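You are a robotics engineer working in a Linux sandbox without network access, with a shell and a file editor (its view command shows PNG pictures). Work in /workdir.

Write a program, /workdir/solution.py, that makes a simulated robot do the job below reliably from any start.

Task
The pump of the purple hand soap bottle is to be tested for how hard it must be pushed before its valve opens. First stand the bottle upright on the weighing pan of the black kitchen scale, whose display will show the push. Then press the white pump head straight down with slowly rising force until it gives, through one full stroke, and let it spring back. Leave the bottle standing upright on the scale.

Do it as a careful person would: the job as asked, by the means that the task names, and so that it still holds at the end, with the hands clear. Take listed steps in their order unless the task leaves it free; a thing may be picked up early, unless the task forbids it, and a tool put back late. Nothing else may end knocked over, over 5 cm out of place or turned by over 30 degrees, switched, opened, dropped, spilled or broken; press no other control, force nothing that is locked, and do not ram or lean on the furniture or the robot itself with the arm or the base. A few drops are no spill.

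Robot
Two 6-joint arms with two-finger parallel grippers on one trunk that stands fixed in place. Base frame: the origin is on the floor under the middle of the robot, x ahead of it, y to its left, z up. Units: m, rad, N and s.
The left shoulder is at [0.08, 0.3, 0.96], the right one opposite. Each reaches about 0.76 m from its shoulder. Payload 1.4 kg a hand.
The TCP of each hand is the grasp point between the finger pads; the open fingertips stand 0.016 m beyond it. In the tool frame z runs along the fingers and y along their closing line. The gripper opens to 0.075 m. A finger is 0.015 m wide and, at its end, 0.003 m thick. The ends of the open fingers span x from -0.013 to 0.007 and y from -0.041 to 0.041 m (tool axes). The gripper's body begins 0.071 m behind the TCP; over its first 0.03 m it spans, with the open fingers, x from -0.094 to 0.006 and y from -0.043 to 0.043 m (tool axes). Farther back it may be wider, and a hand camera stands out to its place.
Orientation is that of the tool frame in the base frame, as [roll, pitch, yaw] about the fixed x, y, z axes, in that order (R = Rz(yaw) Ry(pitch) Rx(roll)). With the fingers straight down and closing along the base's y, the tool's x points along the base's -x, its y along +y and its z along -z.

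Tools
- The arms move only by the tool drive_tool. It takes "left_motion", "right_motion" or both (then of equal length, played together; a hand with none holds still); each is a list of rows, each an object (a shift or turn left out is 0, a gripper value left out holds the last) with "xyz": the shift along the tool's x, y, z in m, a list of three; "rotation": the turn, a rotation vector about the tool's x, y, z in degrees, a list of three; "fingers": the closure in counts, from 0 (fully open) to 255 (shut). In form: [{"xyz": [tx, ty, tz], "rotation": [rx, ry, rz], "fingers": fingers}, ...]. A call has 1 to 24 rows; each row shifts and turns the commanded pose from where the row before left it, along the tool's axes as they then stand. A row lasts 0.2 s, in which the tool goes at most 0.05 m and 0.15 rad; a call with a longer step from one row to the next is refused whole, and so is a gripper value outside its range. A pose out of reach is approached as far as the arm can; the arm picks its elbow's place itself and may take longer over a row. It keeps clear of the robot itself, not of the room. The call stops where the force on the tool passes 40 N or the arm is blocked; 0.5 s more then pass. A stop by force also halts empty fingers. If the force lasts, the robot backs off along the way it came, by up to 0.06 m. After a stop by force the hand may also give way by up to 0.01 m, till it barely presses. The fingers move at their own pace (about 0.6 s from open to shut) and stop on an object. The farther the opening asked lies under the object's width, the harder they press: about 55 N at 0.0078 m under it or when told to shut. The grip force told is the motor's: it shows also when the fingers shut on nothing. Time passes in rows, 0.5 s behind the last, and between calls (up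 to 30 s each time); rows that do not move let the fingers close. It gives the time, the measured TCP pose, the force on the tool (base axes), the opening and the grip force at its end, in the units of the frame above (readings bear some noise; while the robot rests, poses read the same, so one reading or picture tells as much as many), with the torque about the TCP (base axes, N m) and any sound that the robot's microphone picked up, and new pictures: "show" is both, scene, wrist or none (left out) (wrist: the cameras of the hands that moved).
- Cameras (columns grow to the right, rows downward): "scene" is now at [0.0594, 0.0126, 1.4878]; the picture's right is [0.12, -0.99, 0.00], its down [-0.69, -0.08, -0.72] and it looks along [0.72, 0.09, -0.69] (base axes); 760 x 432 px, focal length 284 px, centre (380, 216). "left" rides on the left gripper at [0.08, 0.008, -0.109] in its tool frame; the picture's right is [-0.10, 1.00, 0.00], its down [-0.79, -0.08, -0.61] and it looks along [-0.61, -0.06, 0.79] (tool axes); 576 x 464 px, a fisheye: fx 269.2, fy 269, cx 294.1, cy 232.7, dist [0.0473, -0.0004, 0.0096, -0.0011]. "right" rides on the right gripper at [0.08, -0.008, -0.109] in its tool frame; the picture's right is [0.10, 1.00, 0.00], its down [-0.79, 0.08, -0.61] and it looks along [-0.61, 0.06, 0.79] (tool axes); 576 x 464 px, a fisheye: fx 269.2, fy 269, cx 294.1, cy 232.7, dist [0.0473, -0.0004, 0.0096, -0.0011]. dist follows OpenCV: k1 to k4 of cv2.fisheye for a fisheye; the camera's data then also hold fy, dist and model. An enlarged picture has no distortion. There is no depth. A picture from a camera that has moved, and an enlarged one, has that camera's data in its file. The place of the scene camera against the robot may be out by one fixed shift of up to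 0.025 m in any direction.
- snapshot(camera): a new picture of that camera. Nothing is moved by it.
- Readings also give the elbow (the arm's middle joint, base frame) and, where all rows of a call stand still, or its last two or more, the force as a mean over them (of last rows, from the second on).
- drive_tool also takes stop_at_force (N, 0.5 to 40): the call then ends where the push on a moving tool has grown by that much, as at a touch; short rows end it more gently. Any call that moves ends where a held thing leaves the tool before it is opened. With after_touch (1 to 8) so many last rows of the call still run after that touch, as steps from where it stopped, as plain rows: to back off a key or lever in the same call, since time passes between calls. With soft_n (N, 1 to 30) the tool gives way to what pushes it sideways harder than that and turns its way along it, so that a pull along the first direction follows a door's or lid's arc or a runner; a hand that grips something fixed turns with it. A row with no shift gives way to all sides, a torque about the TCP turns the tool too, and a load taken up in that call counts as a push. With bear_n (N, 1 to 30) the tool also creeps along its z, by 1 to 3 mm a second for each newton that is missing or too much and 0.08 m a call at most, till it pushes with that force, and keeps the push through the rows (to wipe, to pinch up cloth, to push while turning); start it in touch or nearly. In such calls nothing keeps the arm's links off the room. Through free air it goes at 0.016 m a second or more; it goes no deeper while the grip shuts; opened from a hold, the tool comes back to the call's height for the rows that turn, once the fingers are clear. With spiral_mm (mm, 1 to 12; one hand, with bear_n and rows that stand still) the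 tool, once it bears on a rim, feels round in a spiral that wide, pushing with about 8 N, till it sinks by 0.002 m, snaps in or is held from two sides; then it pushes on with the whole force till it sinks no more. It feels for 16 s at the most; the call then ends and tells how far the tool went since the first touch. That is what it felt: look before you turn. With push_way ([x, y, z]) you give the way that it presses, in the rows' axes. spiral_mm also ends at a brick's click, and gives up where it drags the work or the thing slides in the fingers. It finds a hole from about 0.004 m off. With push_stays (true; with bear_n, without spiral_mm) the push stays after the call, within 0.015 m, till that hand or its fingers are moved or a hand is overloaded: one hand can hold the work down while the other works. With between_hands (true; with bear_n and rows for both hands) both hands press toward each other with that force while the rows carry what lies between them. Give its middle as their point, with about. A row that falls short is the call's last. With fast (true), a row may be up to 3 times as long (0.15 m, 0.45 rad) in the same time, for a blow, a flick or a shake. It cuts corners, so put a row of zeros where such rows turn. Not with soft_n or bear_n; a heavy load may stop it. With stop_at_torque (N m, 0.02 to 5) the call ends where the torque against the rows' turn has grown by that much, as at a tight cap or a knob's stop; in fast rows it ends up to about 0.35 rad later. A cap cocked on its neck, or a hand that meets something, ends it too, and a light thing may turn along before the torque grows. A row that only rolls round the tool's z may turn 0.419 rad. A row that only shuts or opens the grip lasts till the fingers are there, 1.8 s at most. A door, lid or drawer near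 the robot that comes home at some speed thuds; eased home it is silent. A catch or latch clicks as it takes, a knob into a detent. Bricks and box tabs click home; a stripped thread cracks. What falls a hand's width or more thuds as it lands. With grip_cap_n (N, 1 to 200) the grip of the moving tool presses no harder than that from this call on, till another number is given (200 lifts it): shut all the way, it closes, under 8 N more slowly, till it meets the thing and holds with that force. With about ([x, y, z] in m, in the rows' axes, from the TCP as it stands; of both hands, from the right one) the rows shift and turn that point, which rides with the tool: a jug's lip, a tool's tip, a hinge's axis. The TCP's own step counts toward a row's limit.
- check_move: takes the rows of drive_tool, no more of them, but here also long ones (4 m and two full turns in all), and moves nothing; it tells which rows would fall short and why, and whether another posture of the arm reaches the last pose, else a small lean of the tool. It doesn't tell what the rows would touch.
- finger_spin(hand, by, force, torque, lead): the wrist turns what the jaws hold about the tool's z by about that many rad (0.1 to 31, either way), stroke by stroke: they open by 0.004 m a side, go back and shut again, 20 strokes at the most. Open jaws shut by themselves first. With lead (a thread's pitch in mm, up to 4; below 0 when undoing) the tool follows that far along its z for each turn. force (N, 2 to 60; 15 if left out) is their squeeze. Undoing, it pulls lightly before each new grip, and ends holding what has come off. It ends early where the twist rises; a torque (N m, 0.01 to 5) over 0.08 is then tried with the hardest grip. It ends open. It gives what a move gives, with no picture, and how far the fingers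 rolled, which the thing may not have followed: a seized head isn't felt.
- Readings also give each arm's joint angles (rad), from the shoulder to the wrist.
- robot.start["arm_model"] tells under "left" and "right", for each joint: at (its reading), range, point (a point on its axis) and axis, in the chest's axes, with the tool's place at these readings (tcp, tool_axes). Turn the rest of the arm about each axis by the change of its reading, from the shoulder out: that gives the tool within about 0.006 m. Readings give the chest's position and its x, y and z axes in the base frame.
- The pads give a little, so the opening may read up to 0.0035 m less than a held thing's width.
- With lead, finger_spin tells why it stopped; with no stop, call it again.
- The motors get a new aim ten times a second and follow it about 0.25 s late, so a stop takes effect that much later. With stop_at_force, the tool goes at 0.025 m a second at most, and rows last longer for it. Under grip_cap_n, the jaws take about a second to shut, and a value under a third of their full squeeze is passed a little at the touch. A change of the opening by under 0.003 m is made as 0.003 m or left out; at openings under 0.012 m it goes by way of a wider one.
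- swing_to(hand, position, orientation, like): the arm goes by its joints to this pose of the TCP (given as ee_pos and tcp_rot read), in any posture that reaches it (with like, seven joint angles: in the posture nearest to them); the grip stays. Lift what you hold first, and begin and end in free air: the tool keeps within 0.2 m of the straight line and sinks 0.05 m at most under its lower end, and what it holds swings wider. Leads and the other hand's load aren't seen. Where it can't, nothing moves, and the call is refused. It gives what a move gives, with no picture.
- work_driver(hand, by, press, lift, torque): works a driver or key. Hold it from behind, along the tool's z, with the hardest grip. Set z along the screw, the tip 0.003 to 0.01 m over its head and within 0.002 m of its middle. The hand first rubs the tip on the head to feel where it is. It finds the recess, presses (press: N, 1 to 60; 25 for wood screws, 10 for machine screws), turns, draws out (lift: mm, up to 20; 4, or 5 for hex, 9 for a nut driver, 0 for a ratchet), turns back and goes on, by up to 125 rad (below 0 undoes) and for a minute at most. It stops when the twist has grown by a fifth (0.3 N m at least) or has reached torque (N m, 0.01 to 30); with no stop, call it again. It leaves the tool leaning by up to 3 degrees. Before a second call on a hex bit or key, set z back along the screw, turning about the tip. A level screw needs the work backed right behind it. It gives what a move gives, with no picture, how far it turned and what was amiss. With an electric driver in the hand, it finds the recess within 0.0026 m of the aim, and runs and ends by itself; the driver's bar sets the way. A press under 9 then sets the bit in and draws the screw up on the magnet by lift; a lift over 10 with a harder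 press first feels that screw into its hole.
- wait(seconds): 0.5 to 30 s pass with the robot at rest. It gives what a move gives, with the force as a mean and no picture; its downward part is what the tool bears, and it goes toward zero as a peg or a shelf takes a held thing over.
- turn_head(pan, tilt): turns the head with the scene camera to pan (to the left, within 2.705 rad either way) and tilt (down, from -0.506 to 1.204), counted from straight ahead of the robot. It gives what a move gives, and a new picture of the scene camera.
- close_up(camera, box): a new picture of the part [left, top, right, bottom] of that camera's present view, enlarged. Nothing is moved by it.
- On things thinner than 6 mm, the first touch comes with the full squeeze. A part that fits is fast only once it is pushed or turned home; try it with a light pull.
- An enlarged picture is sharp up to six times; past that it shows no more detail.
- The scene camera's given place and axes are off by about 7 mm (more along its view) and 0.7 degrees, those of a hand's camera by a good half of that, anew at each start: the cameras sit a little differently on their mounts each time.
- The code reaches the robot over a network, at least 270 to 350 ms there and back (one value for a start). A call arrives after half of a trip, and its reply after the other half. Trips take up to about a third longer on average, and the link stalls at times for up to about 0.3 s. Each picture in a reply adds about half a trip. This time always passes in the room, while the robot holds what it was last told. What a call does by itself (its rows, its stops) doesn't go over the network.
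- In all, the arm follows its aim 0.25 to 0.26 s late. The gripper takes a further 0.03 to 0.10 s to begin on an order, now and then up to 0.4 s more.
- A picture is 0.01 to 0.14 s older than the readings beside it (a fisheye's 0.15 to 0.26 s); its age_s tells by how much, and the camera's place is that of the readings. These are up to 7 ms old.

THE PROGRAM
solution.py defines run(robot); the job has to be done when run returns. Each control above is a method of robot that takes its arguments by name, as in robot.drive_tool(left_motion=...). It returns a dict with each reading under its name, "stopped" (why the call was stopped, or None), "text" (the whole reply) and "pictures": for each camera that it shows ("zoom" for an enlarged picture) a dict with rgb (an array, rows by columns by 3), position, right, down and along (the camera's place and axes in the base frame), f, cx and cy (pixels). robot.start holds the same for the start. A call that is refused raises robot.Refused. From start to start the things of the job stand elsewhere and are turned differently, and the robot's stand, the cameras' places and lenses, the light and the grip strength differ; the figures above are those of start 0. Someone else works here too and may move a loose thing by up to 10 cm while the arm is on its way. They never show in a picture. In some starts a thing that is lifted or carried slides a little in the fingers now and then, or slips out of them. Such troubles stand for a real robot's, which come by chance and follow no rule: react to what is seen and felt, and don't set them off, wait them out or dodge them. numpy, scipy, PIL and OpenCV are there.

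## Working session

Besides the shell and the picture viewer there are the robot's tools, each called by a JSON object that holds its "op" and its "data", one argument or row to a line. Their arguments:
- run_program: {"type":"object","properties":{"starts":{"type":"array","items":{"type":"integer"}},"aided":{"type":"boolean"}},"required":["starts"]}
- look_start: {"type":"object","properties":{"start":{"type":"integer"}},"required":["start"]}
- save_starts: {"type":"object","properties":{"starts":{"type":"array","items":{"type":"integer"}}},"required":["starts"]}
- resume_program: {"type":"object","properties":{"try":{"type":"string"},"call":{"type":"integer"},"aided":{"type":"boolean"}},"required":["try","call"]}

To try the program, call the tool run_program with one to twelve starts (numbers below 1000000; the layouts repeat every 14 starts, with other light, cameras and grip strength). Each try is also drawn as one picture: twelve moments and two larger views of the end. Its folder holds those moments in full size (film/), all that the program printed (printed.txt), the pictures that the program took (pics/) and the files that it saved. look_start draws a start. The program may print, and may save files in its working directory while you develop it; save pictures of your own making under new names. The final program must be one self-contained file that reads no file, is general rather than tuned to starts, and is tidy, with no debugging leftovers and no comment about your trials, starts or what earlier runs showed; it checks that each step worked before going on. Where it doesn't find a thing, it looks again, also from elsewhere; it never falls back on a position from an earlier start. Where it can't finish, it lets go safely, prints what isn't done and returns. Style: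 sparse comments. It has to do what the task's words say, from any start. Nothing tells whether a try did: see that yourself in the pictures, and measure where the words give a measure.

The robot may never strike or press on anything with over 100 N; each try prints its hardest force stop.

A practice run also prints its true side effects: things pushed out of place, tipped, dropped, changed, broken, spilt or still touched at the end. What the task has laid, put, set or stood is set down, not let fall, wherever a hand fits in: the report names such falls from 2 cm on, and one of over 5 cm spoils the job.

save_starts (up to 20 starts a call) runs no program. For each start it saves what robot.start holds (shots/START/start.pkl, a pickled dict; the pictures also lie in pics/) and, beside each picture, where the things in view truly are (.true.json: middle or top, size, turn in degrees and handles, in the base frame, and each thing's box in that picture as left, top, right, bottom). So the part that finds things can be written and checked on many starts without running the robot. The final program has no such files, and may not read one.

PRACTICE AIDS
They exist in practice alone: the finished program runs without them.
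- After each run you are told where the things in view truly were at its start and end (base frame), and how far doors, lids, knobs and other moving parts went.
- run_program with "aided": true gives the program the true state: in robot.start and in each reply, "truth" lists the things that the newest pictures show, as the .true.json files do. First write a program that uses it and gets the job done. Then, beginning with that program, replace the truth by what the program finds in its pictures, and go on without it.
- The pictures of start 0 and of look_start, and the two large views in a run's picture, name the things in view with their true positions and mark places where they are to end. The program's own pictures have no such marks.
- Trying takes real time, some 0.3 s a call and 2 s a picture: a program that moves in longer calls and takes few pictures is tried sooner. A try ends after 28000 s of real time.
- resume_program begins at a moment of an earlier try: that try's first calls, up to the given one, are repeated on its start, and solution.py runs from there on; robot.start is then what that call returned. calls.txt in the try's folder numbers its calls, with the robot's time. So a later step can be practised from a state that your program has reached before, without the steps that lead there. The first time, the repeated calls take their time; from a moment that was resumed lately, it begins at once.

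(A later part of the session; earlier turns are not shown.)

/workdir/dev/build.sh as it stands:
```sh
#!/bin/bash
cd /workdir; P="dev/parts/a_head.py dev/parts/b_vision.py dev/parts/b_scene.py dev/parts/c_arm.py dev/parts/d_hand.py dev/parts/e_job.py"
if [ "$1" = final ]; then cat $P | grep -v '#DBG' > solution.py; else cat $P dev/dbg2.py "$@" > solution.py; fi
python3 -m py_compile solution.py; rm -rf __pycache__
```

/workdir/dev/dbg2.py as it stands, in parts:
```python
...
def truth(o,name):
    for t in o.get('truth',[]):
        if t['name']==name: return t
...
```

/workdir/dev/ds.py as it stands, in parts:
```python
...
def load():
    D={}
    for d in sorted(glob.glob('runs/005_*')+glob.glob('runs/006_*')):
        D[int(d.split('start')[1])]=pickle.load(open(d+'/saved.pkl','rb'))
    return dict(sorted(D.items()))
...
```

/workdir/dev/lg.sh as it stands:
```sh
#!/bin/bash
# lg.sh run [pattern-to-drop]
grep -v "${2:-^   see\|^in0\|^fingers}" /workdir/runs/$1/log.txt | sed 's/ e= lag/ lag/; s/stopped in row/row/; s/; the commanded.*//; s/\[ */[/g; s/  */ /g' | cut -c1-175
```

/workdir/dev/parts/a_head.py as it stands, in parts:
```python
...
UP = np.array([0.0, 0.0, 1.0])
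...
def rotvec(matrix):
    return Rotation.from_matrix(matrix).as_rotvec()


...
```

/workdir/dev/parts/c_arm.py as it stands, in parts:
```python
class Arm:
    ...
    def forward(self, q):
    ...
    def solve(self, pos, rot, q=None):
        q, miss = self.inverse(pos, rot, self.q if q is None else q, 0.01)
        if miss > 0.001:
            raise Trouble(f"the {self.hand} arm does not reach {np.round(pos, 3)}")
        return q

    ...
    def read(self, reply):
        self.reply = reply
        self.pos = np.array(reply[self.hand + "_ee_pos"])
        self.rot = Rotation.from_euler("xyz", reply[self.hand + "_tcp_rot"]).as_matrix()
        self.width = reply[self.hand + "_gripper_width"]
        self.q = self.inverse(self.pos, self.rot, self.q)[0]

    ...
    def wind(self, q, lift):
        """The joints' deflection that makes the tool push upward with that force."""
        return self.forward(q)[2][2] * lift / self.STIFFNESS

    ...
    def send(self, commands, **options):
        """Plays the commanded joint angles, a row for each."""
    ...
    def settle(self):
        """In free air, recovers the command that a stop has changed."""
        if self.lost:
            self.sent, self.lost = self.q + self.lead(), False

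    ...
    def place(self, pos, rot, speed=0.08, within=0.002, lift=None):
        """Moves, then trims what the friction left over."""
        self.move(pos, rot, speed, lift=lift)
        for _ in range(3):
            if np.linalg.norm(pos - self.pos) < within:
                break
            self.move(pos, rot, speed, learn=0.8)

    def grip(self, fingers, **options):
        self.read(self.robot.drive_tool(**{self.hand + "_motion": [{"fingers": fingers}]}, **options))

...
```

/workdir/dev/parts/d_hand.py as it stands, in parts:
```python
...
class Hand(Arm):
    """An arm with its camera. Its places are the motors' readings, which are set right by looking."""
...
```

View /workdir/start0/pics/000_scene.png

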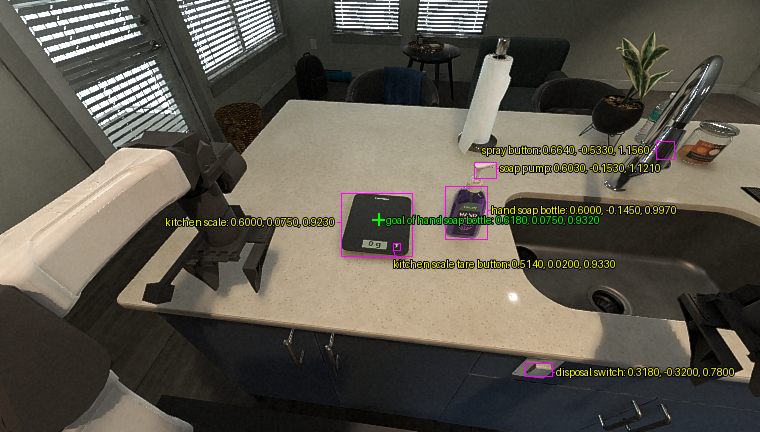

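```bash
cd /workdir; for r in 027_start18 028_start18 029_start1; do echo == $r; cut -c1-220 runs/$r/printed.txt | head -40; done; cat runs/029_start1/calls.txt | tail -20 | cut -c1-200
```

```text
== 027_start18
go     z=1.0998 lag=0 rot=0.0 dq=[0. 0. 0. 0. 0. 0.] F=[-0.7  0.   1.9] lim=58 bz=0.997 None
[  -0.      -33.2638  -27.5956 -112.1037    0.1372    1.5801] 0.013002715691011064
the left arm was stopped: stopped in row 15 (left hand): the arm was blocked; the commanded pose is now the measured one
end    z=1.1014 lag=0 rot=0.0 dq=[0. 0. 0. 0. 0. 0.] F=[-0.6  0.8 -1.1] lim=56 bz=0.998 STOP
== 028_start18
go     z=1.0998 lag=0 rot=0.0 dq=[0. 0. 0. 0. 0. 0.] F=[0.1 0.3 1.8] lim=57 bz=0.997 None
[  -0.      -33.256   -27.5946 -112.1036    0.138     1.5801] 0.013000524655758582
0.30   z=1.1009 lag=17 rot=2.8 dq=[ -1. -10.  -8. -30.   3.  -1.] F=[ 0.3  0.2 -0.7] lim=53 bz=0.997 None
0.37   z=1.1011 lag=21 rot=3.4 dq=[ -0. -12.  -9. -38.   1.  -0.] F=[ 0.8 -0.3 -1.1] lim=56 bz=0.997 None
0.44   z=1.1014 lag=25 rot=4.1 dq=[  0. -14. -10. -48.   2.   1.] F=[-1.4 -0.5 -1.8] lim=59 bz=0.997 None
0.51   z=1.1015 lag=29 rot=4.7 dq=[  2. -17. -14. -51.   5.  -1.] F=[ 0.4 -0.8 -0.3] lim=54 bz=0.997 None
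0.58   z=1.1016 lag=33 rot=5.4 dq=[  1. -17. -18. -59.   1.   1.] F=[ 0.3 -0.8 -0.5] lim=54 bz=0.997 None
0.65   z=1.1018 lag=37 rot=6.1 dq=[  0. -19. -19. -68.   3.   1.] F=[ 1.3 -0.8 -1.2] lim=58 bz=0.997 None
0.72   z=1.1018 lag=41 rot=6.8 dq=[ -1. -22. -21. -76.   0.   1.] F=[-1.2  0.4 -3.3] lim=64 bz=0.997 None
0.79   z=1.1025 lag=45 rot=7.5 dq=[ -2. -23. -21. -86.   0.   2.] F=[ 1.2 -0.6 -2.6] lim=62 bz=0.997 None
0.86   z=1.1025 lag=49 rot=8.1 dq=[ -1. -26. -24. -90.   3.   1.] F=[-1.1  0.3 -3.5] lim=65 bz=0.997 None
the left arm was stopped: stopped in row 1 (left hand): the arm was blocked; the commanded pose is now the measured one
end    z=1.1004 lag=0 rot=0.0 dq=[0. 0. 0. 0. 0. 0.] F=[ 0.8 -1.  -0.9] lim=56 bz=0.997 STOP
== 029_start1
go     z=1.0705 lag=0 rot=0.0 dq=[0. 0. 0. 0. 0. 0.] F=[1.5 0.4 0.2] lim=56 bz=0.997 None
[   0.      -39.246   -28.2244 -110.3221   -0.018     1.3089] 0.014587718133627773
0.60   z=1.0724 lag=39 rot=5.7 dq=[  1. -21. -22. -56.   1.  -2.] F=[ 1.8  0.6 -2.8] lim=64 bz=0.997 None
0.70   z=1.0719 lag=46 rot=6.6 dq=[  2. -25. -28. -63.   1.  -2.] F=[-0.7  0.  -3.4] lim=64 bz=0.997 None
0.80   z=1.0728 lag=52 rot=7.6 dq=[  0. -27. -30. -75.  -0.  -2.] F=[ 2.8  1.2 -3.4] lim=68 bz=0.997 None
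0.90   z=1.0733 lag=58 rot=8.5 dq=[ -0. -31. -33. -85.  -2.  -2.] F=[ 9.2  2.7 -4.6] lim=93 bz=0.997 None
1.00   z=1.0736 lag=64 rot=9.5 dq=[ -1. -35. -35. -96.  -2.  -2.] F=[ 0.6 -0.5 -6.6] lim=77 bz=0.997 None
1.10   z=1.0739 lag=71 rot=10.4 dq=[  -1.  -40.  -37. -105.   -4.   -1.] F=[-6.7 -1.9 -6.2] lim=87 bz=0.998 None
1.20   z=1.0759 lag=76 rot=11.1 dq=[   2.  -43.  -39. -112.    1.   -5.] F=[-6.9 -2.9 -7.3] lim=92 bz=1.0 None
1.30   z=1.0812 lag=77 rot=11.2 dq=[   1.  -45.  -40. -111.   -1.   -4.] F=[ 7.1  2.8 -4.9] lim=86 bz=1.004 None
1.40   z=1.0867 lag=79 rot=11.4 dq=[   1.  -46.  -39. -113.   -2.   -4.] F=[-0.1 -0.3 -7.1] lim=78 bz=1.01 None
1.50   z=1.0952 lag=77 rot=11.2 dq=[   0.  -40.  -45. -110.   -1.   -4.] F=[ 1.9  0.1 -5.7] lim=74 bz=1.019 None
1.60   z=1.1009 lag=78 rot=11.2 dq=[   1.  -42.  -47. -106.   -3.   -3.] F=[ 4.7  1.4 -4.2] lim=76 bz=1.024 None
1.70   z=1.1051 lag=81 rot=11.5 dq=[   1.  -45.  -47. -108.   -1.   -4.] F=[ 0.8  0.5 -6.4] lim=76 bz=1.028 None
1.80   z=1.1165 lag=76 rot=11.2 dq=[   2.  -41.  -41. -113.   -2.   -4.] F=[-6.  -1.2 -7.3] lim=88 bz=1.04 None
the right arm was stopped: stopped in row 1 (right hand): the arm was blocked; the commanded pose is now the measured one
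end    z=1.0721 lag=0 rot=0.0 dq=[0. 0. 0. 0. 0. 0.] F=[ 0.3  0.4 -2.3] lim=59 bz=0.997 STOP
22 42.6 s drive_tool
23 43.9 s drive_tool
24 45.1 s drive_tool
25 47.1 s drive_tool
26 47.5 s close_up
27 48.9 s wait
28 50.0 s drive_tool
29 51.1 s drive_tool
30 52.1 s drive_tool
31 53.1 s drive_tool
32 54.1 s drive_tool
33 55.2 s drive_tool
34 56.2 s drive_tool
35 57.2 s drive_tool
36 58.2 s drive_tool
37 59.2 s drive_tool
38 60.3 s drive_tool
39 61.3 s drive_tool
40 62.3 s drive_tool
41 64.2 s drive_tool
```

```bash
cd /workdir; dev/lg.sh 026_start18 | head -70; echo; dev/lg.sh 026_start23 | head -50
```

```text
scale [0.6141 0.2256 0.9486] -0.3 0.85
bottle [0.595 0.0055 0.9306] [-19. -220. -18.] 0 0.61
near l t=19.2 p=[0.419 0.1011 1.0894] lag=5 pitch=-0.0 L=0.0 Fz=-3.1 w=0.0749 | ([0.6, 0.019, 0.997], -90.0, 0) -0.0 
track [77.2 -173.1 0. ] 0.25
bottle [0.595 0.0054 0.9306] [-19. -220. -18.] -3 0.6
grip l t=44.8 p=[0.5859 0.014 1.1 ] e=[2.8 0.1 -3.2] lag=7 pitch=-6.5 L=0.0 Fz=-0.1 w=0.033 | ([0.6, 0.019, 0.997], -90.0, 0) -0.0 
 held [-0.6 -0.5 -4.7] 0.71 [-2.8 -0.1]
bias [-0.0138 0.0097 0.0111] [-6.7 -3.6 0. ]
STOP the left arm was stopped: row 14 (left hand): the arm was blocked
carry l t=50.3 p=[0.5857 0.0126 1.1023] e=[0.2 -0.7 -31.7] lag=0 pitch=-1.6 L=0.0 Fz=-1.9 w=0.033 | ([0.593, 0.023, 0.999], -90.0, 5) -0.0 
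 held [-1.6 0.6 -4. ] 0.73 [-3. -0.1]
STOP the left arm was stopped: row 14 (left hand): the held thing left the tool
carry l t=55.2 p=[0.5615 0.0242 1.2146] e=[-12.1 5.6 81.6] lag=0 pitch=-20.8 L=0.0 Fz=2.4 w=0.0091 | ([0.589, 0.008, 0.997], -67.0, 0) -0.0 
 held [52.8 -22.3 39.7] 0.23 [-28.9 -0.1]
 held [-20.8 -18.6 -19.9] 0.36 [-28.8 -0.1]
right l t=60.4 p=[0.6004 0.0045 1.2192] lag=5 pitch=-6.6 L=0.0 Fz=-5.6 w=0.0 | ([0.589, 0.008, 0.997], -67.0, 0) -0.0 
down l t=64.9 p=[0.598 0.0041 1.1608] e=[-2.6 0.7 40.2] lag=49 pitch=-12.8 L=0.0 Fz=4.9 w=0.0 | ([0.589, 0.008, 0.997], -67.0, 0) 0.0036 
open l t=66.4 p=[0.5984 0.0054 1.1637] lag=52 pitch=-13.8 L=0.0 Fz=4.3 w=0.0746 | ([0.583, -0.005, 1.001], -66.0, 10) 0.0038 
scale [0.6141 0.2256 0.9485] -0.3 0.85
bottle [0.5841 -0.0059 0.9305] [-30. -231. -18.] 23 0.49
near l t=82.2 p=[0.4038 0.1045 1.0932] lag=7 pitch=-5.4 L=0.0 Fz=-0.3 w=0.0746 | ([0.589, 0.008, 0.997], -65.0, 0) -0.0 
track [0.5 -0.4 -0. ] 0.61
bottle [0.5829 -0.0076 0.9305] [-32. -233. -18.] 36 0.42
grip l t=108.0 p=[0.5742 0.0035 1.1003] e=[2.3 -0.8 -4.4] lag=4 pitch=-6.3 L=0.0 Fz=0.4 w=0.033 | ([0.589, 0.008, 0.997], -65.0, 0) -0.0 
 held [-0.7 -0.1 -3.8] 0.73 [-2.4 0.1]
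bias [-0.012 0.0131 0.0115] [-6.7 -3.7 0. ]
STOP the left arm was stopped: row 14 (left hand): the arm was blocked
carry l t=113.5 p=[0.5789 0.0025 1.1034] e=[4.6 -1.2 -30.9] lag=0 pitch=-1.7 L=0.0 Fz=-2.5 w=0.033 | ([0.586, 0.011, 1.0], -65.0, 5) -0.0 
 held [-0.8 -1.2 -3.5] 0.74 [-2.5 0.1]
STOP the left arm was stopped: row 14 (left hand): the arm was blocked
carry l t=119.1 p=[0.5673 0.0067 1.1048] e=[-0.6 -2.2 -29.4] lag=0 pitch=-1.8 L=0.0 Fz=-2.3 w=0.033 | ([0.574, 0.015, 1.0], -66.0, 5) -0.0 
 held [-0.8 0. -3.2] 0.74 [-2.5 0.1]
STOP the left arm was stopped: row 13 (left hand): the arm was blocked
carry l t=124.3 p=[0.5555 0.0131 1.1216] e=[-0.7 0.6 -12.6] lag=0 pitch=-4.7 L=0.0 Fz=-1.8 w=0.033 | ([0.568, 0.02, 1.016], -65.0, 2) -0.0 
 held [-1.1 -0.3 -3.4] 0.74 [-2.1 0.1]
STOP the left arm was stopped: row 11 (left hand): the arm was blocked
carry l t=129.3 p=[0.5506 0.0154 1.1269] e=[-1. 0.2 -7. ] lag=0 pitch=-5.9 L=0.0 Fz=-2.9 w=0.033 | ([0.564, 0.022, 1.021], -66.0, 1) -0.0 
 held [-0.3 0.4 -3.7] 0.74 [-2.4 0.1]
STOP the left arm was stopped: row 10 (left hand): the arm was blocked
carry l t=134.1 p=[0.5468 0.0171 1.1274] e=[-2.6 1.1 -7.3] lag=0 pitch=-5.2 L=0.0 Fz=-1.8 w=0.033 | ([0.56, 0.024, 1.022], -66.0, 2) -0.0 
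 held [-1. 0.3 -3.5] 0.74 [-2. 0.1]
STOP the left arm was stopped: row 10 (left hand): the arm was blocked
carry l t=138.8 p=[0.5432 0.0197 1.1284] e=[-0.7 1.3 -5.6] lag=0 pitch=-5.5 L=0.0 Fz=-2.2 w=0.033 | ([0.557, 0.026, 1.023], -66.0, 1) -0.0 
 held [-0.6 0.1 -3.6] 0.74 [-2.7 0.1]
STOP the left arm was stopped: row 10 (left hand): the arm was blocked
carry l t=143.5 p=[0.5408 0.0213 1.1278] e=[-0.5 0.1 -6.6] lag=0 pitch=-5.6 L=0.0 Fz=-2.1 w=0.033 | ([0.553, 0.027, 1.022], -66.0, 1) -0.0 
 held [-1.1 -0. -3.6] 0.75 [-2.4 0.1]
STOP the left arm was stopped: row 10 (left hand): the arm was blocked
carry l t=148.2 p=[0.5388 0.0221 1.1268] e=[0.1 0.1 -7.1] lag=0 pitch=-5.7 L=0.0 Fz=-3.1 w=0.033 | ([0.552, 0.028, 1.021], -66.0, 1) -0.0 
 held [-0.5 0.3 -4.1] 0.75 [-2.9 0.1]
STOP the left arm was stopped: row 10 (left hand): the arm was blocked
carry l t=152.9 p=[0.5345 0.0249 1.127 ] e=[-2.5 2. -7.5] lag=0 pitch=-5.2 L=0.0 Fz=-2.0 w=0.033 | ([0.547, 0.032, 1.021], -65.0, 2) -0.0 
 held [-0.1 0.1 -3.9] 0.75 [-3. 0.1]
STOP the left arm was stopped: row 11 (left hand): the arm was blocked
carry l t=157.8 p=[0.5307 0.0262 1.1287] e=[-1.1 -0.3 -6.1] lag=0 pitch=-5.5 L=0.0 Fz=-2.3 w=0.033 | ([0.544, 0.033, 1.023], -66.0, 1) -0.0 
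 held [-0.5 0.2 -4. ] 0.75 [-2.9 0.1]
TROUBLE the left arm was stopped: row 6 (left hand): the arm was blocked
open l t=163.0 p=[0.5295 0.0271 1.1011] lag=1 pitch=-6.6 L=0.0 Fz=1.0 w=0.0746 | ([0.544, 0.032, 0.997], -66.0, 0) -0.0 
TROUBLE the bottle does not get to its place
scale [0.614 0.2255 0.9486] -0.4 0.85
bottle [0.5386 0.0184 0.9306] [-75. -207. -18.] 26 0.48
near l t=178.1 p=[0.3577 0.1339 1.0945] lag=10 pitch=-5.6 L=0.0 Fz=-2.1 w=0.0746 | ([0.544, 0.032, 0.997], -66.0, 0) -0.0 
track [0.4 0.1 -0. ] 0.67
bottle [0.5384 0.0186 0.9306] [-76. -207. -18.] 25 0.48
grip l t=200.0 p=[0.5279 0.0259 1.0995] e=[1.2 -0.7 -3.1] lag=16 pitch=-6.2 L=0.0 Fz=1.6 w=0.033 | ([0.544, 0.032, 0.997], -66.0, 0) -0.0 
 held [-1.5 -0.3 -2.8] 0.74 [-2.2 0.2]
bias [-0.0128 0.009 0.0114] [-6.6 -3.5 0. ]
STOP the left arm was stopped: row 14 (left hand): the arm was blocked
carry l t=205.4 p=[0.5387 0.0393 1.1023] e=[10.5 12.9 -31.2] lag=0 pitch=-1.3 L=0.0 Fz=-1.3 w=0.033 | ([0.544, 0.046, 0.999], -64.0, 5) -0.0 
 held [-1.3 0. -3.2] 0.71 [-2.8 0.2]

scale [0.5398 0.1454 0.9346] 1.3 0.82
bottle [0.5269 -0.0769 0.9166] [-13. -222. -18.] 3 0.58
near l t=19.1 p=[0.3722 0.0497 1.0725] lag=4 pitch=0.2 L=0.0 Fz=1.2 w=0.0749 | ([0.502, -0.08, 0.997], -90.0, 0) -0.0 
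track [0.6 -0.2 -0. ] 0.66
bottle [0.5273 -0.0771 0.9166] [-13. -222. -18.] 4 0.6
grip l t=37.0 p=[0.4979 -0.0885 1.0901] e=[1.6 -2.3 -3. ] lag=3 pitch=-4.0 L=0.0 Fz=-0.8 w=0.0328 | ([0.502, -0.08, 0.997], -90.0, 0) -0.0 
 held [-0.5 0.1 -5.8] 0.71 [-3.2 -0.1]
bias [-0.0342 -0.0081 0.0149] [-3.4 -2.2 -0. ]
STOP the left arm was stopped: row 14 (left hand): the arm was blocked
carry l t=42.5 p=[0.4968 -0.0888 1.093 ] e=[-0.6 0.3 -31.1] lag=0 pitch=0.9 L=0.0 Fz=-1.4 w=0.0328 | ([0.494, -0.076, 0.999], -90.0, 5) -0.0 
 held [-0.2 0.4 -5.8] 0.7 [-3.3 -0.1]
STOP the left arm was stopped: row 14 (left hand): the arm was blocked
carry l t=47.9 p=[0.4847 -0.0816 1.0996] e=[-1.5 -1.4 -24.7] lag=0 pitch=-0.1 L=0.0 Fz=-1.2 w=0.0328 | ([0.483, -0.069, 1.005], -91.0, 4) -0.0 
 held [-0.6 0.4 -5.8] 0.69 [-3.2 -0.1]
carry l t=58.8 p=[0.4754 -0.0721 1.1596] e=[-1.4 2.3 35.6] lag=10 pitch=-11.6 L=4.6 Fz=-4.0 w=0.0328 | ([0.487, -0.072, 1.063], -91.0, 7) -0.0 
 held [-0. 0.5 -6.3] 0.71 [-3.2 -0.1]
track [-90.8 -171.4 0. ] 0.21
carry l t=68.9 p=[0.51 0.135 1.1466] e=[-1.9 0.5 22. ] lag=30 pitch=-10.3 L=4.6 Fz=-9.0 w=0.0328 | ([0.517, 0.131, 1.051], -69.0, 7) -0.0 
 held [-0.6 0.6 -5.9] 0.71 [-2.5 -0.1]
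track [0.6 0.2 -0. ] 0.7
carry l t=76.8 p=[0.5103 0.1345 1.1473] e=[-1.8 -0.2 23.3] lag=28 pitch=-10.5 L=4.6 Fz=-4.7 w=0.0328 | ([0.518, 0.13, 1.052], -69.0, 7) -0.0 
 held [-0.6 0.6 -5.6] 0.7 [-2.9 -0.1]
track [-2.7 0.1 -0. ] 0.68
carry l t=84.4 p=[0.5077 0.1352 1.148 ] e=[-1.5 0.3 24. ] lag=28 pitch=-10.7 L=4.6 Fz=-5.6 w=0.0328 | ([0.515, 0.13, 1.053], -70.0, 7) -0.0 
 held [-0.8 0.1 -5.9] 0.71 [-3.1 -0.1]
track [0.7 -0. -0. ] 0.69
carry l t=92.0 p=[0.5091 0.1366 1.1447] e=[-1.3 1.4 21. ] lag=31 pitch=-10.3 L=4.6 Fz=-5.8 w=0.0325 | ([0.515, 0.133, 1.05], -70.0, 7) -0.0 
 held [-1. -0. -6.3] 0.73 [-3. -0.1]
track [-0.3 -0. -0. ] 0.69
carry l t=99.6 p=[0.5091 0.1354 1.1442] e=[-1.4 0.2 20.6] lag=31 pitch=-10.4 L=4.6 Fz=-6.6 w=0.0325 | ([0.515, 0.131, 1.049], -71.0, 7) -0.0 
 held [-1. 0.2 -6.2] 0.73 [-3.1 -0.1]
track [-0.1 0.1 -0. ] 0.68
carry l t=107.2 p=[0.5083 0.1361 1.144 ] e=[-1.9 0.9 20.4] lag=31 pitch=-10.2 L=4.6 Fz=-8.7 w=0.0325 | ([0.514, 0.131, 1.049], -71.0, 7) -0.0 
 held [-0.6 0.3 -6.3] 0.7 [-3.2 -0.1]
track [0. -0.1 -0. ] 0.69
carry l t=114.9 p=[0.509 0.1359 1.1464] e=[-1.3 1. 22.5] lag=29 pitch=-10.3 L=4.6 Fz=-9.5 w=0.0325 | ([0.515, 0.131, 1.051], -71.0, 7) -0.0 
 held [-0.4 0.1 -6.6] 0.72 [-3.5 -0.1]
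track [-0. -0. -0.] 0.71
right l t=118.6 p=[0.5187 0.1277 1.1764] lag=25 pitch=-11.1 L=4.6 Fz=-6.9 w=0.0325 | ([0.526, 0.124, 1.082], -72.0, 8) -0.0 
down l t=123.9 p=[0.5245 0.1182 1.1104] e=[-0. -4.2 2.3] lag=10 pitch=-6.4 L=0.0 Fz=0.5 w=0.0325 | ([0.525, 0.117, 1.017], -73.0, 4) -0.0 
open l t=125.4 p=[0.5248 0.1173 1.1227] lag=23 pitch=-9.2 L=0.0 Fz=0.1 w=0.0749 | ([0.526, 0.115, 1.015], -72.0, 0) -0.0 
TROUBLE the bottle does not get to its place
scale [0.5392 0.1457 0.9332] 0.9 0.77
bottle [0.55 0.1222 0.9332] [11. -23. -0.] 18 0.6
near l t=139.2 p=[0.3316 0.1915 1.1009] lag=3 pitch=-2.1 L=0.0 Fz=1.3 w=0.0749 | ([0.526, 0.115, 1.015], -72.0, 0) -0.0 
track [0.6 0.1 0. ] 0.72
bottle [0.55 0.1221 0.9332] [10. -24. -0.] 18 0.59
ov0,0.02 l t=150.4 p=[0.4185 0.1553 1.191 ] lag=8 pitch=0.7 L=0.0 Fz=-0.7 w=0.0 | ([0.526, 0.115, 1.015], -72.0, 0) -0.0 
ov0.4,0.025 l t=154.8 p=[0.476 0.1519 1.1986] lag=6 pitch=1.6 L=0.0 Fz=-2.2 w=0.0 | ([0.526, 0.115, 1.015], -72.0, 0) -0.0 
ov0.8,0.022 l t=157.8 p=[0.5074 0.1395 1.1895] lag=5 pitch=1.6 L=0.0 Fz=-3.0 w=0.0 | ([0.526, 0.115, 1.015], -72.0, 0) -0.0 
```

```bash
cd /workdir; for r in 018_start1 018_start3 019_start14 019_start16 019_start18 019_start19 019_start20 019_start21 026_start21 026_start22; do echo == $r; dev/lg.sh $r | grep -i "^lift\|^carry\|^STOP\|^over\|^up\|blocked" | head -7 | cut -c1-150; done
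```

```text
== 018_start1
carry r t=51.8 p=[0.7292 -0.0803 1.108 ] e=[3.5 -1. 6.6] lag=63 pitch=0.9 L=4.6 Fz=-7.6 w=0.0328 | ([0.713, -0.079, 1.033], -90.0, 1) -0.0 
carry r t=56.5 p=[0.649 -0.0481 1.1095] e=[3.3 1.2 8.1] lag=70 pitch=0.6 L=4.6 Fz=-3.6 w=0.0328 | ([0.634, -0.049, 1.034], -85.0, 0) -0.0 
carry l t=111.2 p=[0.643 -0.0508 1.1173] e=[3.1 -2.3 -2.8] lag=76 pitch=-2.8 L=4.6 Fz=-6.8 w=0.0329 | ([0.641, -0.049, 1.03], -85.0, 0) -0.0 
carry l t=116.4 p=[0.7351 0.1399 1.1176] e=[1.3 1. -2.5] lag=58 pitch=-1.9 L=4.6 Fz=-4.3 w=0.0329 | ([0.731, 0.137, 1.032], -68.0, 1) -0.0 
== 018_start3
carry l t=42.5 p=[0.6031 0.129 1.1139] e=[1.8 0.6 -4.5] lag=62 pitch=-1.1 L=4.6 Fz=-4.2 w=0.0329 | ([0.601, 0.129, 1.028], -90.0, 0) -0.0 
carry l t=47.9 p=[0.6182 0.3457 1.116 ] e=[1.1 -1.3 -2.4] lag=55 pitch=-0.2 L=4.6 Fz=-4.8 w=0.0329 | ([0.614, 0.343, 1.031], -68.0, 1) -0.0 
== 019_start14
carry r t=47.5 p=[0.6077 -0.1439 1.1102] e=[2.1 -0. -2.5] lag=69 pitch=-1.3 L=4.6 Fz=-7.7 w=0.033 | ([0.602, -0.143, 1.029], -90.0, 0) -0.0 
carry r t=54.9 p=[0.6196 0.0768 1.1098] e=[-0.2 -1.8 -2.9] lag=59 pitch=-0.4 L=4.6 Fz=-5.7 w=0.033 | ([0.615, 0.073, 1.025], -73.0, 1) -0.0 
== 019_start16
carry r t=44.6 p=[0.4349 -0.1283 1.1166] e=[1. -0.2 0.2] lag=56 pitch=-1.1 L=4.6 Fz=-7.0 w=0.0331 | ([0.43, -0.13, 1.031], -90.0, 0) -0.0 
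carry r t=52.5 p=[0.4488 0.0971 1.1166] e=[0.5 1.9 0.2] lag=55 pitch=-1.3 L=4.6 Fz=-5.6 w=0.0331 | ([0.447, 0.092, 1.03], -69.0, 1) -0.0 
== 019_start18
== 019_start19
carry l t=49.1 p=[0.5518 -0.1283 1.1117] e=[0.8 -0.9 1.3] lag=74 pitch=0.3 L=4.6 Fz=-2.7 w=0.0329 | ([0.542, -0.13, 1.031], -90.0, 1) -0.0 
carry l t=54.6 p=[0.5687 0.0974 1.1145] e=[2.2 -0.4 4.1] lag=62 pitch=-0.1 L=4.6 Fz=-3.2 w=0.0329 | ([0.56, 0.096, 1.037], -71.0, 1) -0.0 
== 019_start20
carry l t=43.1 p=[0.6106 0.0959 1.1076] e=[1.5 1. -1. ] lag=71 pitch=-0.1 L=4.6 Fz=-9.0 w=0.0331 | ([0.6, 0.095, 1.031], -91.0, 0) -0.0 
carry l t=48.2 p=[0.6225 0.3148 1.1091] e=[0.4 0.1 0.5] lag=57 pitch=-1.7 L=4.6 Fz=-5.6 w=0.0331 | ([0.616, 0.313, 1.033], -69.0, 2) -0.0 
== 019_start21
carry r t=170.2 p=[0.7555 -0.1119 1.1018] e=[1.9 -0.2 -7.1] lag=84 pitch=2.4 L=4.6 Fz=-7.8 w=0.0328 | ([0.746, -0.116, 1.025], 25.0, 1) -0.0 
carry r t=175.3 p=[0.6352 -0.0623 1.1078] e=[1.6 -0.6 -1.1] lag=76 pitch=1.1 L=4.6 Fz=-5.0 w=0.0328 | ([0.627, -0.066, 1.031], 33.0, 0) -0.0 
carry l t=232.0 p=[0.6392 -0.0703 1.1146] e=[1.7 -1.1 1.5] lag=74 pitch=-0.8 L=4.6 Fz=-5.9 w=0.0186 | ([0.615, -0.059, 1.014], 28.0, 9) -0.0 
carry l t=415.0 p=[0.664 -0.06 1.1117] e=[2.4 -0.2 -2.1] lag=61 pitch=-0.8 L=4.6 Fz=-1.0 w=0.0331 | ([0.655, -0.055, 1.031], -80.0, 0) -0.0 
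carry l t=419.3 p=[0.7248 0.0879 1.1128] e=[2.9 1.6 -1. ] lag=50 pitch=-1.7 L=4.6 Fz=-6.9 w=0.0331 | ([0.716, 0.088, 1.034], -67.0, 1) -0.0 
== 026_start21
STOP the right arm was stopped: row 14 (right hand): the held thing left the tool
carry r t=51.5 p=[0.7105 -0.1267 1.1057] e=[1. 1.1 2. ] lag=0 pitch=0.4 L=0.0 Fz=-0.6 w=0.0096 | ([0.701, -0.126, 1.0], -52.0, 8) -0.0 
STOP the right arm was stopped: row 14 (right hand): the held thing left the tool
carry r t=97.9 p=[0.7016 -0.1192 1.1585] e=[0.5 0.3 56. ] lag=0 pitch=-8.4 L=0.0 Fz=0.4 w=0.0 | ([0.729, -0.113, 0.997], 18.0, 0) -0.0 
STOP the right arm was stopped: row 14 (right hand): the held thing left the tool
carry r t=142.3 p=[0.7385 -0.1084 1.1506] e=[-1.1 -1.3 47.3] lag=0 pitch=-7.9 L=0.0 Fz=-0.4 w=0.0 | ([0.729, -0.112, 0.997], 14.0, 0) -0.0 
carry r t=181.8 p=[0.7405 -0.1059 1.1008] e=[1.8 -0.1 -2.9] lag=67 pitch=2.1 L=4.6 Fz=-7.1 w=0.0328 | ([0.729, -0.108, 1.026], 14.0, 2) -0.0 
== 026_start22
carry r t=40.8 p=[0.6012 -0.2023 1.1178] e=[1.5 0.5 -3. ] lag=69 pitch=-3.3 L=4.6 Fz=-8.7 w=0.0328 | ([0.601, -0.202, 1.024], -90.0, 1) -0.0 
carry r t=46.8 p=[0.6148 0.0243 1.1238] e=[-1.4 1.5 2.1] lag=58 pitch=-3.0 L=4.6 Fz=-7.0 w=0.0328 | ([0.616, 0.018, 1.03], -70.0, 1) -0.0 
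```

```bash
cd /workdir; for r in 020_start21 021_start21 022_start21 023_start21 024_start21 025_start21; do echo == $r; dev/lg.sh $r | grep -i "LIFTED\|^MOVED\|^STOP" | head -12 | cut -c1-130; done
```

```text
== 020_start21
== 021_start21
== 022_start21
== 023_start21
== 024_start21
== 025_start21
LIFTED r t=45.8 p=[0.7148 -0.1217 1.091 ] lag=81 pitch=0.7 L=4.6 Fz=-8.5 w=0.0325 | ([0.7, -0.128, 1.016], -90.0, 1) -0.0 
MOVED r t=47.6 p=[0.6671 -0.1346 1.0878] lag=69 pitch=0.6 L=4.6 Fz=-3.6 w=0.0325 | ([0.652, -0.141, 1.013], -90.0, 1) -0.0 
MOVED r t=49.3 p=[0.7119 -0.1223 1.0871] lag=60 pitch=0.1 L=4.6 Fz=-6.9 w=0.0325 | ([0.697, -0.127, 1.013], -90.0, 0) -0.0 
STOP r t=95.8 p=[0.7079 -0.1184 1.0975] lag=0 pitch=0.3 L=0.0 Fz=-0.4 w=0.011 | ([0.681, -0.123, 1.0], -66.0, 11) -0.0 
STOPPED the right arm was stopped: row 11 (right hand): the held thing left the tool
LIFTED r t=132.3 p=[0.679 -0.1188 1.1052] lag=75 pitch=-1.3 L=4.6 Fz=-0.9 w=0.0165 | ([0.684, -0.127, 1.0], 0.0, 6) -0.0 
STOP r t=178.2 p=[0.6994 -0.1293 1.1596] lag=0 pitch=-8.9 L=0.0 Fz=-0.4 w=0.0 | ([0.695, -0.131, 0.997], -1.0, 0) -0.0 
STOPPED the right arm was stopped: row 11 (right hand): the held thing left the tool
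LIFTED r t=218.6 p=[0.7099 -0.1246 1.0898] lag=90 pitch=-0.0 L=4.6 Fz=-8.2 w=0.0325 | ([0.694, -0.13, 1.014], -1.0, 1) -0.0 
MOVED r t=220.4 p=[0.6628 -0.1358 1.0869] lag=78 pitch=-0.3 L=4.6 Fz=-3.1 w=0.0325 | ([0.647, -0.142, 1.012], -1.0, 1) -0.0 
MOVED r t=222.2 p=[0.7085 -0.1242 1.0888] lag=68 pitch=-0.7 L=4.6 Fz=-7.4 w=0.0325 | ([0.694, -0.13, 1.014], -2.0, 1) -0.0 
LIFTED r t=271.6 p=[0.7069 -0.1249 1.0949] lag=92 pitch=0.5 L=4.6 Fz=-8.6 w=0.0328 | ([0.698, -0.13, 1.018], -2.0, 1) -0.0 
```

```bash
cd /workdir; tail -16 runs/028_start18/calls.txt; head -3 runs/028_start18/calls.txt; tail -22 runs/028_start18/solution.py | head -30
```

```text
21 39.5 s close_up
22 41.4 s drive_tool
23 42.7 s drive_tool
24 44.8 s drive_tool
25 45.1 s close_up
26 46.7 s wait
27 47.8 s drive_tool
28 48.9 s drive_tool
29 49.9 s drive_tool
30 51.0 s drive_tool
31 52.1 s drive_tool
32 53.1 s drive_tool
33 54.2 s drive_tool
34 55.2 s drive_tool
35 56.3 s drive_tool
36 57.9 s drive_tool
1 5.1 s drive_tool
2 10.6 s drive_tool
3 12.1 s turn_head
    for t in o.get('truth',[]):
        if t['name']==name: return t
def say(A,tag,goal=None):
    o=A.reply; b=truth(o,'hand soap bottle'); p=truth(o,'soap pump'); cp=A.forward(A.sent)[0]
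    log(f"{tag:9s} {A.hand[0]} t={o['t']:.1f} p={A.pos} e={((A.pos-goal)*1000).round(1) if goal is not None else ''} lag={np.linalg.norm(cp-A.pos)*1000:.0f} pitch={-np.degrees(np.arcsin(A.rot[2,2])):.1f} L={A.lift:.1f} Fz={o[A.hand+'_contact_force'][2]} w={A.width}",'|',b and (b['centre'],b['yaw'],b['tilt']),p and p['now'],o.get('sound',''))
import pickle
def revive(robot,start,hand,dq):
    robot.start=pickle.load(open(f'/workdir/runs/006_start{start}/saved.pkl','rb'))['start']
    A=Hand(robot,hand); A.q=np.array(A.home); A.read(robot.wait(seconds=0.5))
    for _ in range(3): A.read(A.reply)
    A.sent=A.q+np.array(dq)/1000
    return A
def rep(A,tag):
    cp,cr,_=A.forward(A.sent); F=np.array(A.reply[A.hand+'_contact_force']); b=truth(A.reply,'hand soap bottle')
    print(f"{tag:6s} z={A.pos[2]:.4f} lag={np.linalg.norm(cp-A.pos)*1000:.0f} rot={np.degrees(np.linalg.norm(rotvec(cr@A.rot.T))):.1f} dq={((A.sent-A.q)*1000).round()} F={F} lim={50+4*np.linalg.norm(F):.0f} bz={b and b['centre'][2]} {A.reply['stopped'] and 'STOP'}")
def run(robot):
    A=revive(robot,4,'left',[0,0,0,0,0,0]); rep(A,'go'); print(A.wind(A.q,4.6)*1000,A.compliance(A.q))
    q0=A.q; q1=A.solve(A.pos+0.03*UP,A.rot); w=A.wind(q0,4.6)
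    try:
        for s in np.arange(0.3,1.9,0.07):
            A.send([q0+w*s]); rep(A,f'{s:.2f}')
    except Trouble as e: print(e); rep(A,'end')
```

```bash
cd /workdir; cat > dev/e12.py <<'EOF'
import pickle
def revive(robot,start,hand,dq):
    robot.start=pickle.load(open(f'/workdir/runs/00{5 if start in (1,2) else 6}_start{start}/saved.pkl','rb'))['start']
    A=Hand(robot,hand); A.q=np.array(A.home); A.read(robot.wait(seconds=0.5))
    for _ in range(3): A.read(A.reply)
    A.sent=A.q+np.array(dq)/1000
    return A
def rep(A,tag):
    cp,cr,_=A.forward(A.sent); F=np.array(A.reply[A.hand+'_contact_force']); b=truth(A.reply,'hand soap bottle')
    print(f"{tag:10s} t={A.reply['t']:.1f} z={A.pos[2]:.4f} lag={np.linalg.norm(cp-A.pos)*1000:.0f} rot={np.degrees(np.linalg.norm(rotvec(cr@A.rot.T))):.1f} F={F} w={A.width} b={b and (b['centre'],b['tilt'])} {A.reply['stopped'] or ''}"[:200])
def run(robot):
    A=revive(robot,4,'left',[0,0,0,0,0,0]); rep(A,'go')
    q0=A.q; p0,r0=A.pos,A.rot; q1=A.solve(A.pos+0.025*UP,A.rot); w=A.wind(q0,4.6)
    for name,opt,still in (('still',{},4),('fast',dict(fast=True),0),('soft',dict(soft_n=30),0),('force',dict(stop_at_force=40),0),('torque',dict(stop_at_torque=5),0)):
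        try:
            cmds=[q0+w*s for s in np.linspace(0,1,7)[1:]]+[q0+(q1-q0)*s+w for s in np.linspace(0,1,5)[1:]]
            A.send(cmds+[cmds[-1]]*still,**opt); rep(A,name)
            A.read(robot.wait(seconds=1.0)); rep(A,' wait')
            A.send(cmds[::-1]+[q0]); rep(A,' back')
        except Trouble as e:
            rep(A,name+'!')
            A.grip(0); A.lost=True; A.settle(); A.place(p0,r0); A.grip(255); rep(A,' regrip')
        except robot.Refused as e: print(name,e)
EOF
dev/build.sh dev/e12.py
```

```text
(no output)
```

{"op": "resume_program", "data": {
  "try": "028_start18",
  "call": 25,
  "aided": true
}}

```text
start 18: the program ran to its end; ended at 102 s after 29 calls; force stops 0; side effects: soap collar is still touched; picture: runs/030_start18/film.png
truly, at the start (base frame, m): hand soap bottle middle [0.6, 0.019, 0.997], turned -90.0 degrees; kitchen scale pan top [0.618, 0.239, 0.932], turned -90.0 degrees; soap pump middle [0.603, 0.011, 1.121], slid to -0.0 (shut 0.0, open 0.013); kitchen scale tare button middle [0.514, 0.184, 0.933], slid to -0.0 (shut 0.0, open 0.002); disposal switch middle [0.318, -0.42, 0.78], turned to -6.0 degrees (shut -6.0, open 6.0); kitchen scale middle [0.6, 0.239, 0.923], turned -90.0 degrees; soap pump collar middle [0.6, 0.019, 1.009], turned -90.0 degrees
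truly, at the end (base frame, m): hand soap bottle middle [0.584, 0.028, 0.997], turned -89.0 degrees; soap pump middle [0.587, 0.02, 1.121], slid to -0.0 (shut 0.0, open 0.013); soap pump collar middle [0.584, 0.028, 1.009], turned -89.0 degrees; kitchen scale middle [0.6, 0.239, 0.923], turned -90.0 degrees; disposal switch middle [0.318, -0.42, 0.78], turned to -6.0 degrees (shut -6.0, open 6.0); spray button middle [0.664, -0.633, 1.156], slid to -0.0 (shut 0.0, open 0.003); spray head middle [0.683, -0.644, 1.15], slid to -0.0 (shut 0.0, open 0.07)
truly, parts that move: soap pump slides from 0 (shut) to 13 (open) mm: -0 at the start, -0 to -0 on the way, -0 at the end; kitchen scale tare button slides from 0 (shut) to 2 (open) mm: -0 at the start, -0 to -0 on the way, -0 at the end; disposal switch turns from -6 (shut) to 6 (open) degrees: -6 at the start, -6 to -6 on the way, -6 at the end; spray button slides from 0 (shut) to 3 (open) mm: -0 at the start, -0 to -0 on the way, -0 at the end; spray head slides from 0 (shut) to 70 (open) mm: -0 at the start, -0 to -0 on the way, -0 at the end
go         t=46.7 z=1.0998 lag=0 rot=0.0 F=[0.1 0.3 1.7] w=0.033 b=([0.6, 0.019, 0.997], 0) 
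still!     t=50.9 z=1.1012 lag=0 rot=0.0 F=[ 0.3  0.2 -0.9] w=0.033 b=([0.598, 0.019, 0.998], 2) stopped in row 14 (left hand): the arm was blocked; the commanded pose is now the measured one
 regrip    t=59.6 z=1.0987 lag=22 rot=2.7 F=[ 1.4 -0.9  1.1] w=0.0325 b=([0.595, 0.02, 0.997], 0) 
fast!      t=63.0 z=1.0985 lag=0 rot=0.0 F=[-2.2  0.7 -0.2] w=0.0325 b=([0.594, 0.021, 0.998], 3) stopped in row 10 (left hand): the arm was blocked; the commanded pose is now the measured one
 regrip    t=70.5 z=1.1004 lag=27 rot=3.5 F=[ 1.8  0.3 -0.6] w=0.0317 b=([0.591, 0.024, 0.997], 0) 
soft!      t=73.9 z=1.0998 lag=0 rot=0.0 F=[-0.1 -0.1 -0.3] w=0.0317 b=([0.59, 0.024, 0.998], 2) stopped in row 10 (left hand): the arm was blocked; the commanded pose is now the measured one
 regrip    t=82.8 z=1.0933 lag=30 rot=4.0 F=[ 2.3 -1.5  0.9] w=0.0312 b=([0.587, 0.026, 0.997], 0) 
force!     t=87.7 z=1.0928 lag=0 rot=0.0 F=[0.  0.4 0.5] w=0.0312 b=([0.586, 0.026, 0.998], 2) stopped in row 10 (left hand): the arm was blocked; the commanded pose is now the measured one
 regrip    t=94.2 z=1.1007 lag=26 rot=3.5 F=[ 1.4 -2.1  0.3] w=0.0304 b=([0.582, 0.028, 0.997], 0) 
torque     t=97.0 z=1.1047 lag=81 rot=11.9 F=[-5.2  2.2 -5. ] w=0.0304 b=([0.581, 0.029, 1.0], 3) 
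 wait      t=98.9 z=1.1050 lag=80 rot=11.8 F=[-3.6  0.9 -3.9] w=0.0304 b=([0.582, 0.029, 1.0], 2) 
 back      t=102.0 z=1.0989 lag=3 rot=0.3 F=[ 0.1 -0.5  4. ] w=0.0304 b=([0.584, 0.028, 0.997], 0)
```

```bash
cd /workdir; sed -i "s/for name,opt,still in .*/for name,opt,still in (('torque',dict(stop_at_torque=5),0),('torque2',dict(stop_at_torque=5),0),('plain',{},0)):/" dev/e12.py; dev/build.sh dev/e12.py
```

```text
(no output)
```

{"op": "resume_program", "data": {
  "try": "028_start18",
  "call": 25,
  "aided": true
}}

```text
start 18: the program ran to its end; ended at 77 s after 17 calls; force stops 0; side effects: soap collar is still touched; picture: runs/031_start18/film.png
truly, at the start (base frame, m): hand soap bottle middle [0.6, 0.019, 0.997], turned -90.0 degrees; kitchen scale pan top [0.618, 0.239, 0.932], turned -90.0 degrees; soap pump middle [0.603, 0.011, 1.121], slid to -0.0 (shut 0.0, open 0.013); kitchen scale tare button middle [0.514, 0.184, 0.933], slid to -0.0 (shut 0.0, open 0.002); disposal switch middle [0.318, -0.42, 0.78], turned to -6.0 degrees (shut -6.0, open 6.0); kitchen scale middle [0.6, 0.239, 0.923], turned -90.0 degrees; soap pump collar middle [0.6, 0.019, 1.009], turned -90.0 degrees
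truly, at the end (base frame, m): hand soap bottle middle [0.584, 0.026, 0.997], turned -90.0 degrees; soap pump middle [0.588, 0.019, 1.121], slid to -0.0 (shut 0.0, open 0.013); soap pump collar middle [0.584, 0.026, 1.01], turned -90.0 degrees; kitchen scale middle [0.6, 0.239, 0.923], turned -90.0 degrees; disposal switch middle [0.318, -0.42, 0.78], turned to -6.0 degrees (shut -6.0, open 6.0); spray button middle [0.664, -0.633, 1.156], slid to -0.0 (shut 0.0, open 0.003); spray head middle [0.683, -0.644, 1.15], slid to -0.0 (shut 0.0, open 0.07)
truly, parts that move: soap pump slides from 0 (shut) to 13 (open) mm: -0 at the start, -0 to -0 on the way, -0 at the end; kitchen scale tare button slides from 0 (shut) to 2 (open) mm: -0 at the start, -0 to -0 on the way, -0 at the end; disposal switch turns from -6 (shut) to 6 (open) degrees: -6 at the start, -6 to -6 on the way, -6 at the end; spray button slides from 0 (shut) to 3 (open) mm: -0 at the start, -0 to -0 on the way, -0 at the end; spray head slides from 0 (shut) to 70 (open) mm: -0 at the start, -0 to -0 on the way, -0 at the end
go         t=46.7 z=1.0998 lag=0 rot=0.0 F=[0.1 0.3 1.7] w=0.033 b=([0.6, 0.019, 0.997], 0) 
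torque!    t=50.1 z=1.1013 lag=0 rot=0.0 F=[ 0.3  0.2 -1. ] w=0.033 b=([0.598, 0.019, 0.998], 2) stopped in row 10 (left hand): the arm was blocked; the commanded pose is now the measured one
 regrip    t=55.2 z=1.0968 lag=7 rot=0.7 F=[ 1.9 -1.4  2. ] w=0.0325 b=([0.595, 0.021, 0.997], 0) 
torque2!   t=58.6 z=1.0976 lag=0 rot=0.0 F=[-2.2  1.2 -0.8] w=0.0325 b=([0.594, 0.021, 0.998], 2) stopped in row 10 (left hand): the arm was blocked; the commanded pose is now the measured one
 regrip    t=64.8 z=1.0994 lag=11 rot=1.3 F=[-0.9  0.4  1. ] w=0.0317 b=([0.591, 0.023, 0.997], 0) 
plain!     t=68.2 z=1.1007 lag=0 rot=0.0 F=[-2.4  1.1 -1.5] w=0.0317 b=([0.588, 0.023, 0.998], 3) stopped in row 10 (left hand): the arm was blocked; the commanded pose is now the measured one
 regrip    t=77.0 z=1.0999 lag=33 rot=4.4 F=[0.3 0.5 2.3] w=0.0309 b=([0.584, 0.026, 0.997], 0)
```

```bash
cd /workdir; python3 - <<'EOF'
s=open('dev/e12.py').read()
s=s[:s.index('def run')]+'''def run(robot):
    A=revive(robot,4,'left',[0,0,0,0,0,0]); rep(A,'go')
    q0=A.q; w=A.wind(q0,4.6)
    try:
        for s in np.arange(0.5,3,0.1):
            A.send([q0-w*s]); rep(A,f'{s:.2f}'); print('      ',A.reply['left_wrist_torque'])
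    except Trouble as e: print(e); rep(A,'end')
'''
open('dev/e13.py','w').write(s)
EOF
dev/build.sh dev/e13.py
```

```text
(no output)
```

{"op": "resume_program", "data": {
  "try": "028_start18",
  "call": 25,
  "aided": true
}}

```text
start 18: the program ran to its end; ended at 65 s after 17 calls; force stops 0; side effects: soap collar is still touched; picture: runs/032_start18/film.png
truly, at the start (base frame, m): hand soap bottle middle [0.6, 0.019, 0.997], turned -90.0 degrees; kitchen scale pan top [0.618, 0.239, 0.932], turned -90.0 degrees; soap pump middle [0.603, 0.011, 1.121], slid to -0.0 (shut 0.0, open 0.013); kitchen scale tare button middle [0.514, 0.184, 0.933], slid to -0.0 (shut 0.0, open 0.002); disposal switch middle [0.318, -0.42, 0.78], turned to -6.0 degrees (shut -6.0, open 6.0); kitchen scale middle [0.6, 0.239, 0.923], turned -90.0 degrees; soap pump collar middle [0.6, 0.019, 1.009], turned -90.0 degrees
truly, at the end (base frame, m): hand soap bottle middle [0.6, 0.019, 0.997], turned -90.0 degrees; soap pump middle [0.602, 0.011, 1.121], slid to -0.0 (shut 0.0, open 0.013); soap pump collar middle [0.6, 0.019, 1.009], turned -89.0 degrees; kitchen scale middle [0.6, 0.239, 0.923], turned -90.0 degrees; disposal switch middle [0.318, -0.42, 0.78], turned to -6.0 degrees (shut -6.0, open 6.0); spray button middle [0.664, -0.633, 1.156], slid to -0.0 (shut 0.0, open 0.003); spray head middle [0.683, -0.644, 1.15], slid to -0.0 (shut 0.0, open 0.07)
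truly, parts that move: soap pump slides from 0 (shut) to 13 (open) mm: -0 at the start, -0 to -0 on the way, -0 at the end; kitchen scale tare button slides from 0 (shut) to 2 (open) mm: -0 at the start, -0 to -0 on the way, -0 at the end; disposal switch turns from -6 (shut) to 6 (open) degrees: -6 at the start, -6 to -6 on the way, -6 at the end; spray button slides from 0 (shut) to 3 (open) mm: -0 at the start, -0 to -0 on the way, -0 at the end; spray head slides from 0 (shut) to 70 (open) mm: -0 at the start, -0 to -0 on the way, -0 at the end
go         t=46.7 z=1.0998 lag=0 rot=0.0 F=[0.1 0.3 1.8] w=0.033 b=([0.6, 0.019, 0.997], 0) 
0.50       t=48.0 z=1.0987 lag=29 rot=4.9 F=[ 4.2 -1.3  2.4] w=0.033 b=([0.6, 0.019, 0.997], 0) 
       [-0.02, 0.13, -0.09]
0.60       t=49.0 z=1.0983 lag=34 rot=5.9 F=[0.  0.3 1.6] w=0.033 b=([0.6, 0.019, 0.997], 0) 
       [0.01, 0.06, 0.0]
0.70       t=50.1 z=1.0976 lag=40 rot=6.8 F=[-1.4  0.8  3.5] w=0.033 b=([0.6, 0.019, 0.997], 0) 
       [-0.03, 0.06, 0.05]
0.80       t=51.2 z=1.0972 lag=45 rot=7.7 F=[ 0.5 -0.8  4.6] w=0.033 b=([0.6, 0.019, 0.997], 0) 
       [0.06, 0.14, 0.06]
0.90       t=52.3 z=1.0970 lag=51 rot=8.7 F=[ 1.3 -1.5  4.9] w=0.033 b=([0.6, 0.019, 0.997], 0) 
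       [0.07, 0.1, 0.04]
1.00       t=53.6 z=1.0969 lag=57 rot=9.8 F=[-0.2 -0.7  3.7] w=0.033 b=([0.599, 0.019, 0.997], 0) 
       [0.13, 0.11, -0.06]
1.10       t=54.8 z=1.0961 lag=62 rot=10.7 F=[0.3 0.2 5.8] w=0.033 b=([0.599, 0.019, 0.997], 0) 
       [0.11, 0.15, 0.07]
1.20       t=55.9 z=1.0959 lag=67 rot=11.6 F=[-0.4  0.1  4.8] w=0.033 b=([0.599, 0.019, 0.997], 0) 
       [0.02, 0.06, -0.02]
1.30       t=56.9 z=1.0956 lag=73 rot=12.6 F=[ 0.2 -0.4  7.6] w=0.033 b=([0.599, 0.019, 0.997], 0) 
       [0.0, 0.09, -0.04]
1.40       t=58.0 z=1.0953 lag=79 rot=13.4 F=[-1.1  0.9  7.1] w=0.033 b=([0.6, 0.019, 0.997], 0) 
       [-0.09, -0.02, -0.01]
1.50       t=59.1 z=1.0952 lag=84 rot=14.4 F=[-0.2 -0.8  6.8] w=0.033 b=([0.6, 0.019, 0.997], 0) 
       [-0.03, 0.0, 0.05]
1.60       t=60.1 z=1.0946 lag=90 rot=15.3 F=[-0.1  0.1  7.4] w=0.033 b=([0.6, 0.019, 0.997], 0) 
       [-0.06, 0.06, -0.09]
1.70       t=61.2 z=1.0941 lag=95 rot=16.1 F=[-0.8  0.9  7.1] w=0.033 b=([0.6, 0.019, 0.997], 0) 
       [-0.18, -0.07, -0.07]
1.80       t=62.3 z=1.0932 lag=100 rot=17.0 F=[-1.4  0.7  9.6] w=0.033 b=([0.6, 0.019, 0.997], 0) 
       [-0.1, 0.08, -0.09]
1.90       t=63.4 z=1.0930 lag=105 rot=18.1 F=[ 1.5 -1.3  9.6] w=0.033 b=([0.599, 0.019, 0.997], 0) 
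       [0.21, 0.43, 0.01]
the left arm was stopped: stopped in row 1 (left hand): the arm was blocked; the commanded pose is now the measured one
end        t=65.0 z=1.1001 lag=0 rot=0.0 F=[-0.4  0.1  1.1] w=0.033 b=([0.6, 0.018, 0.997], 0) stopped in row 1 (left hand): the arm was blocked; the commanded pose is now the measured one
```

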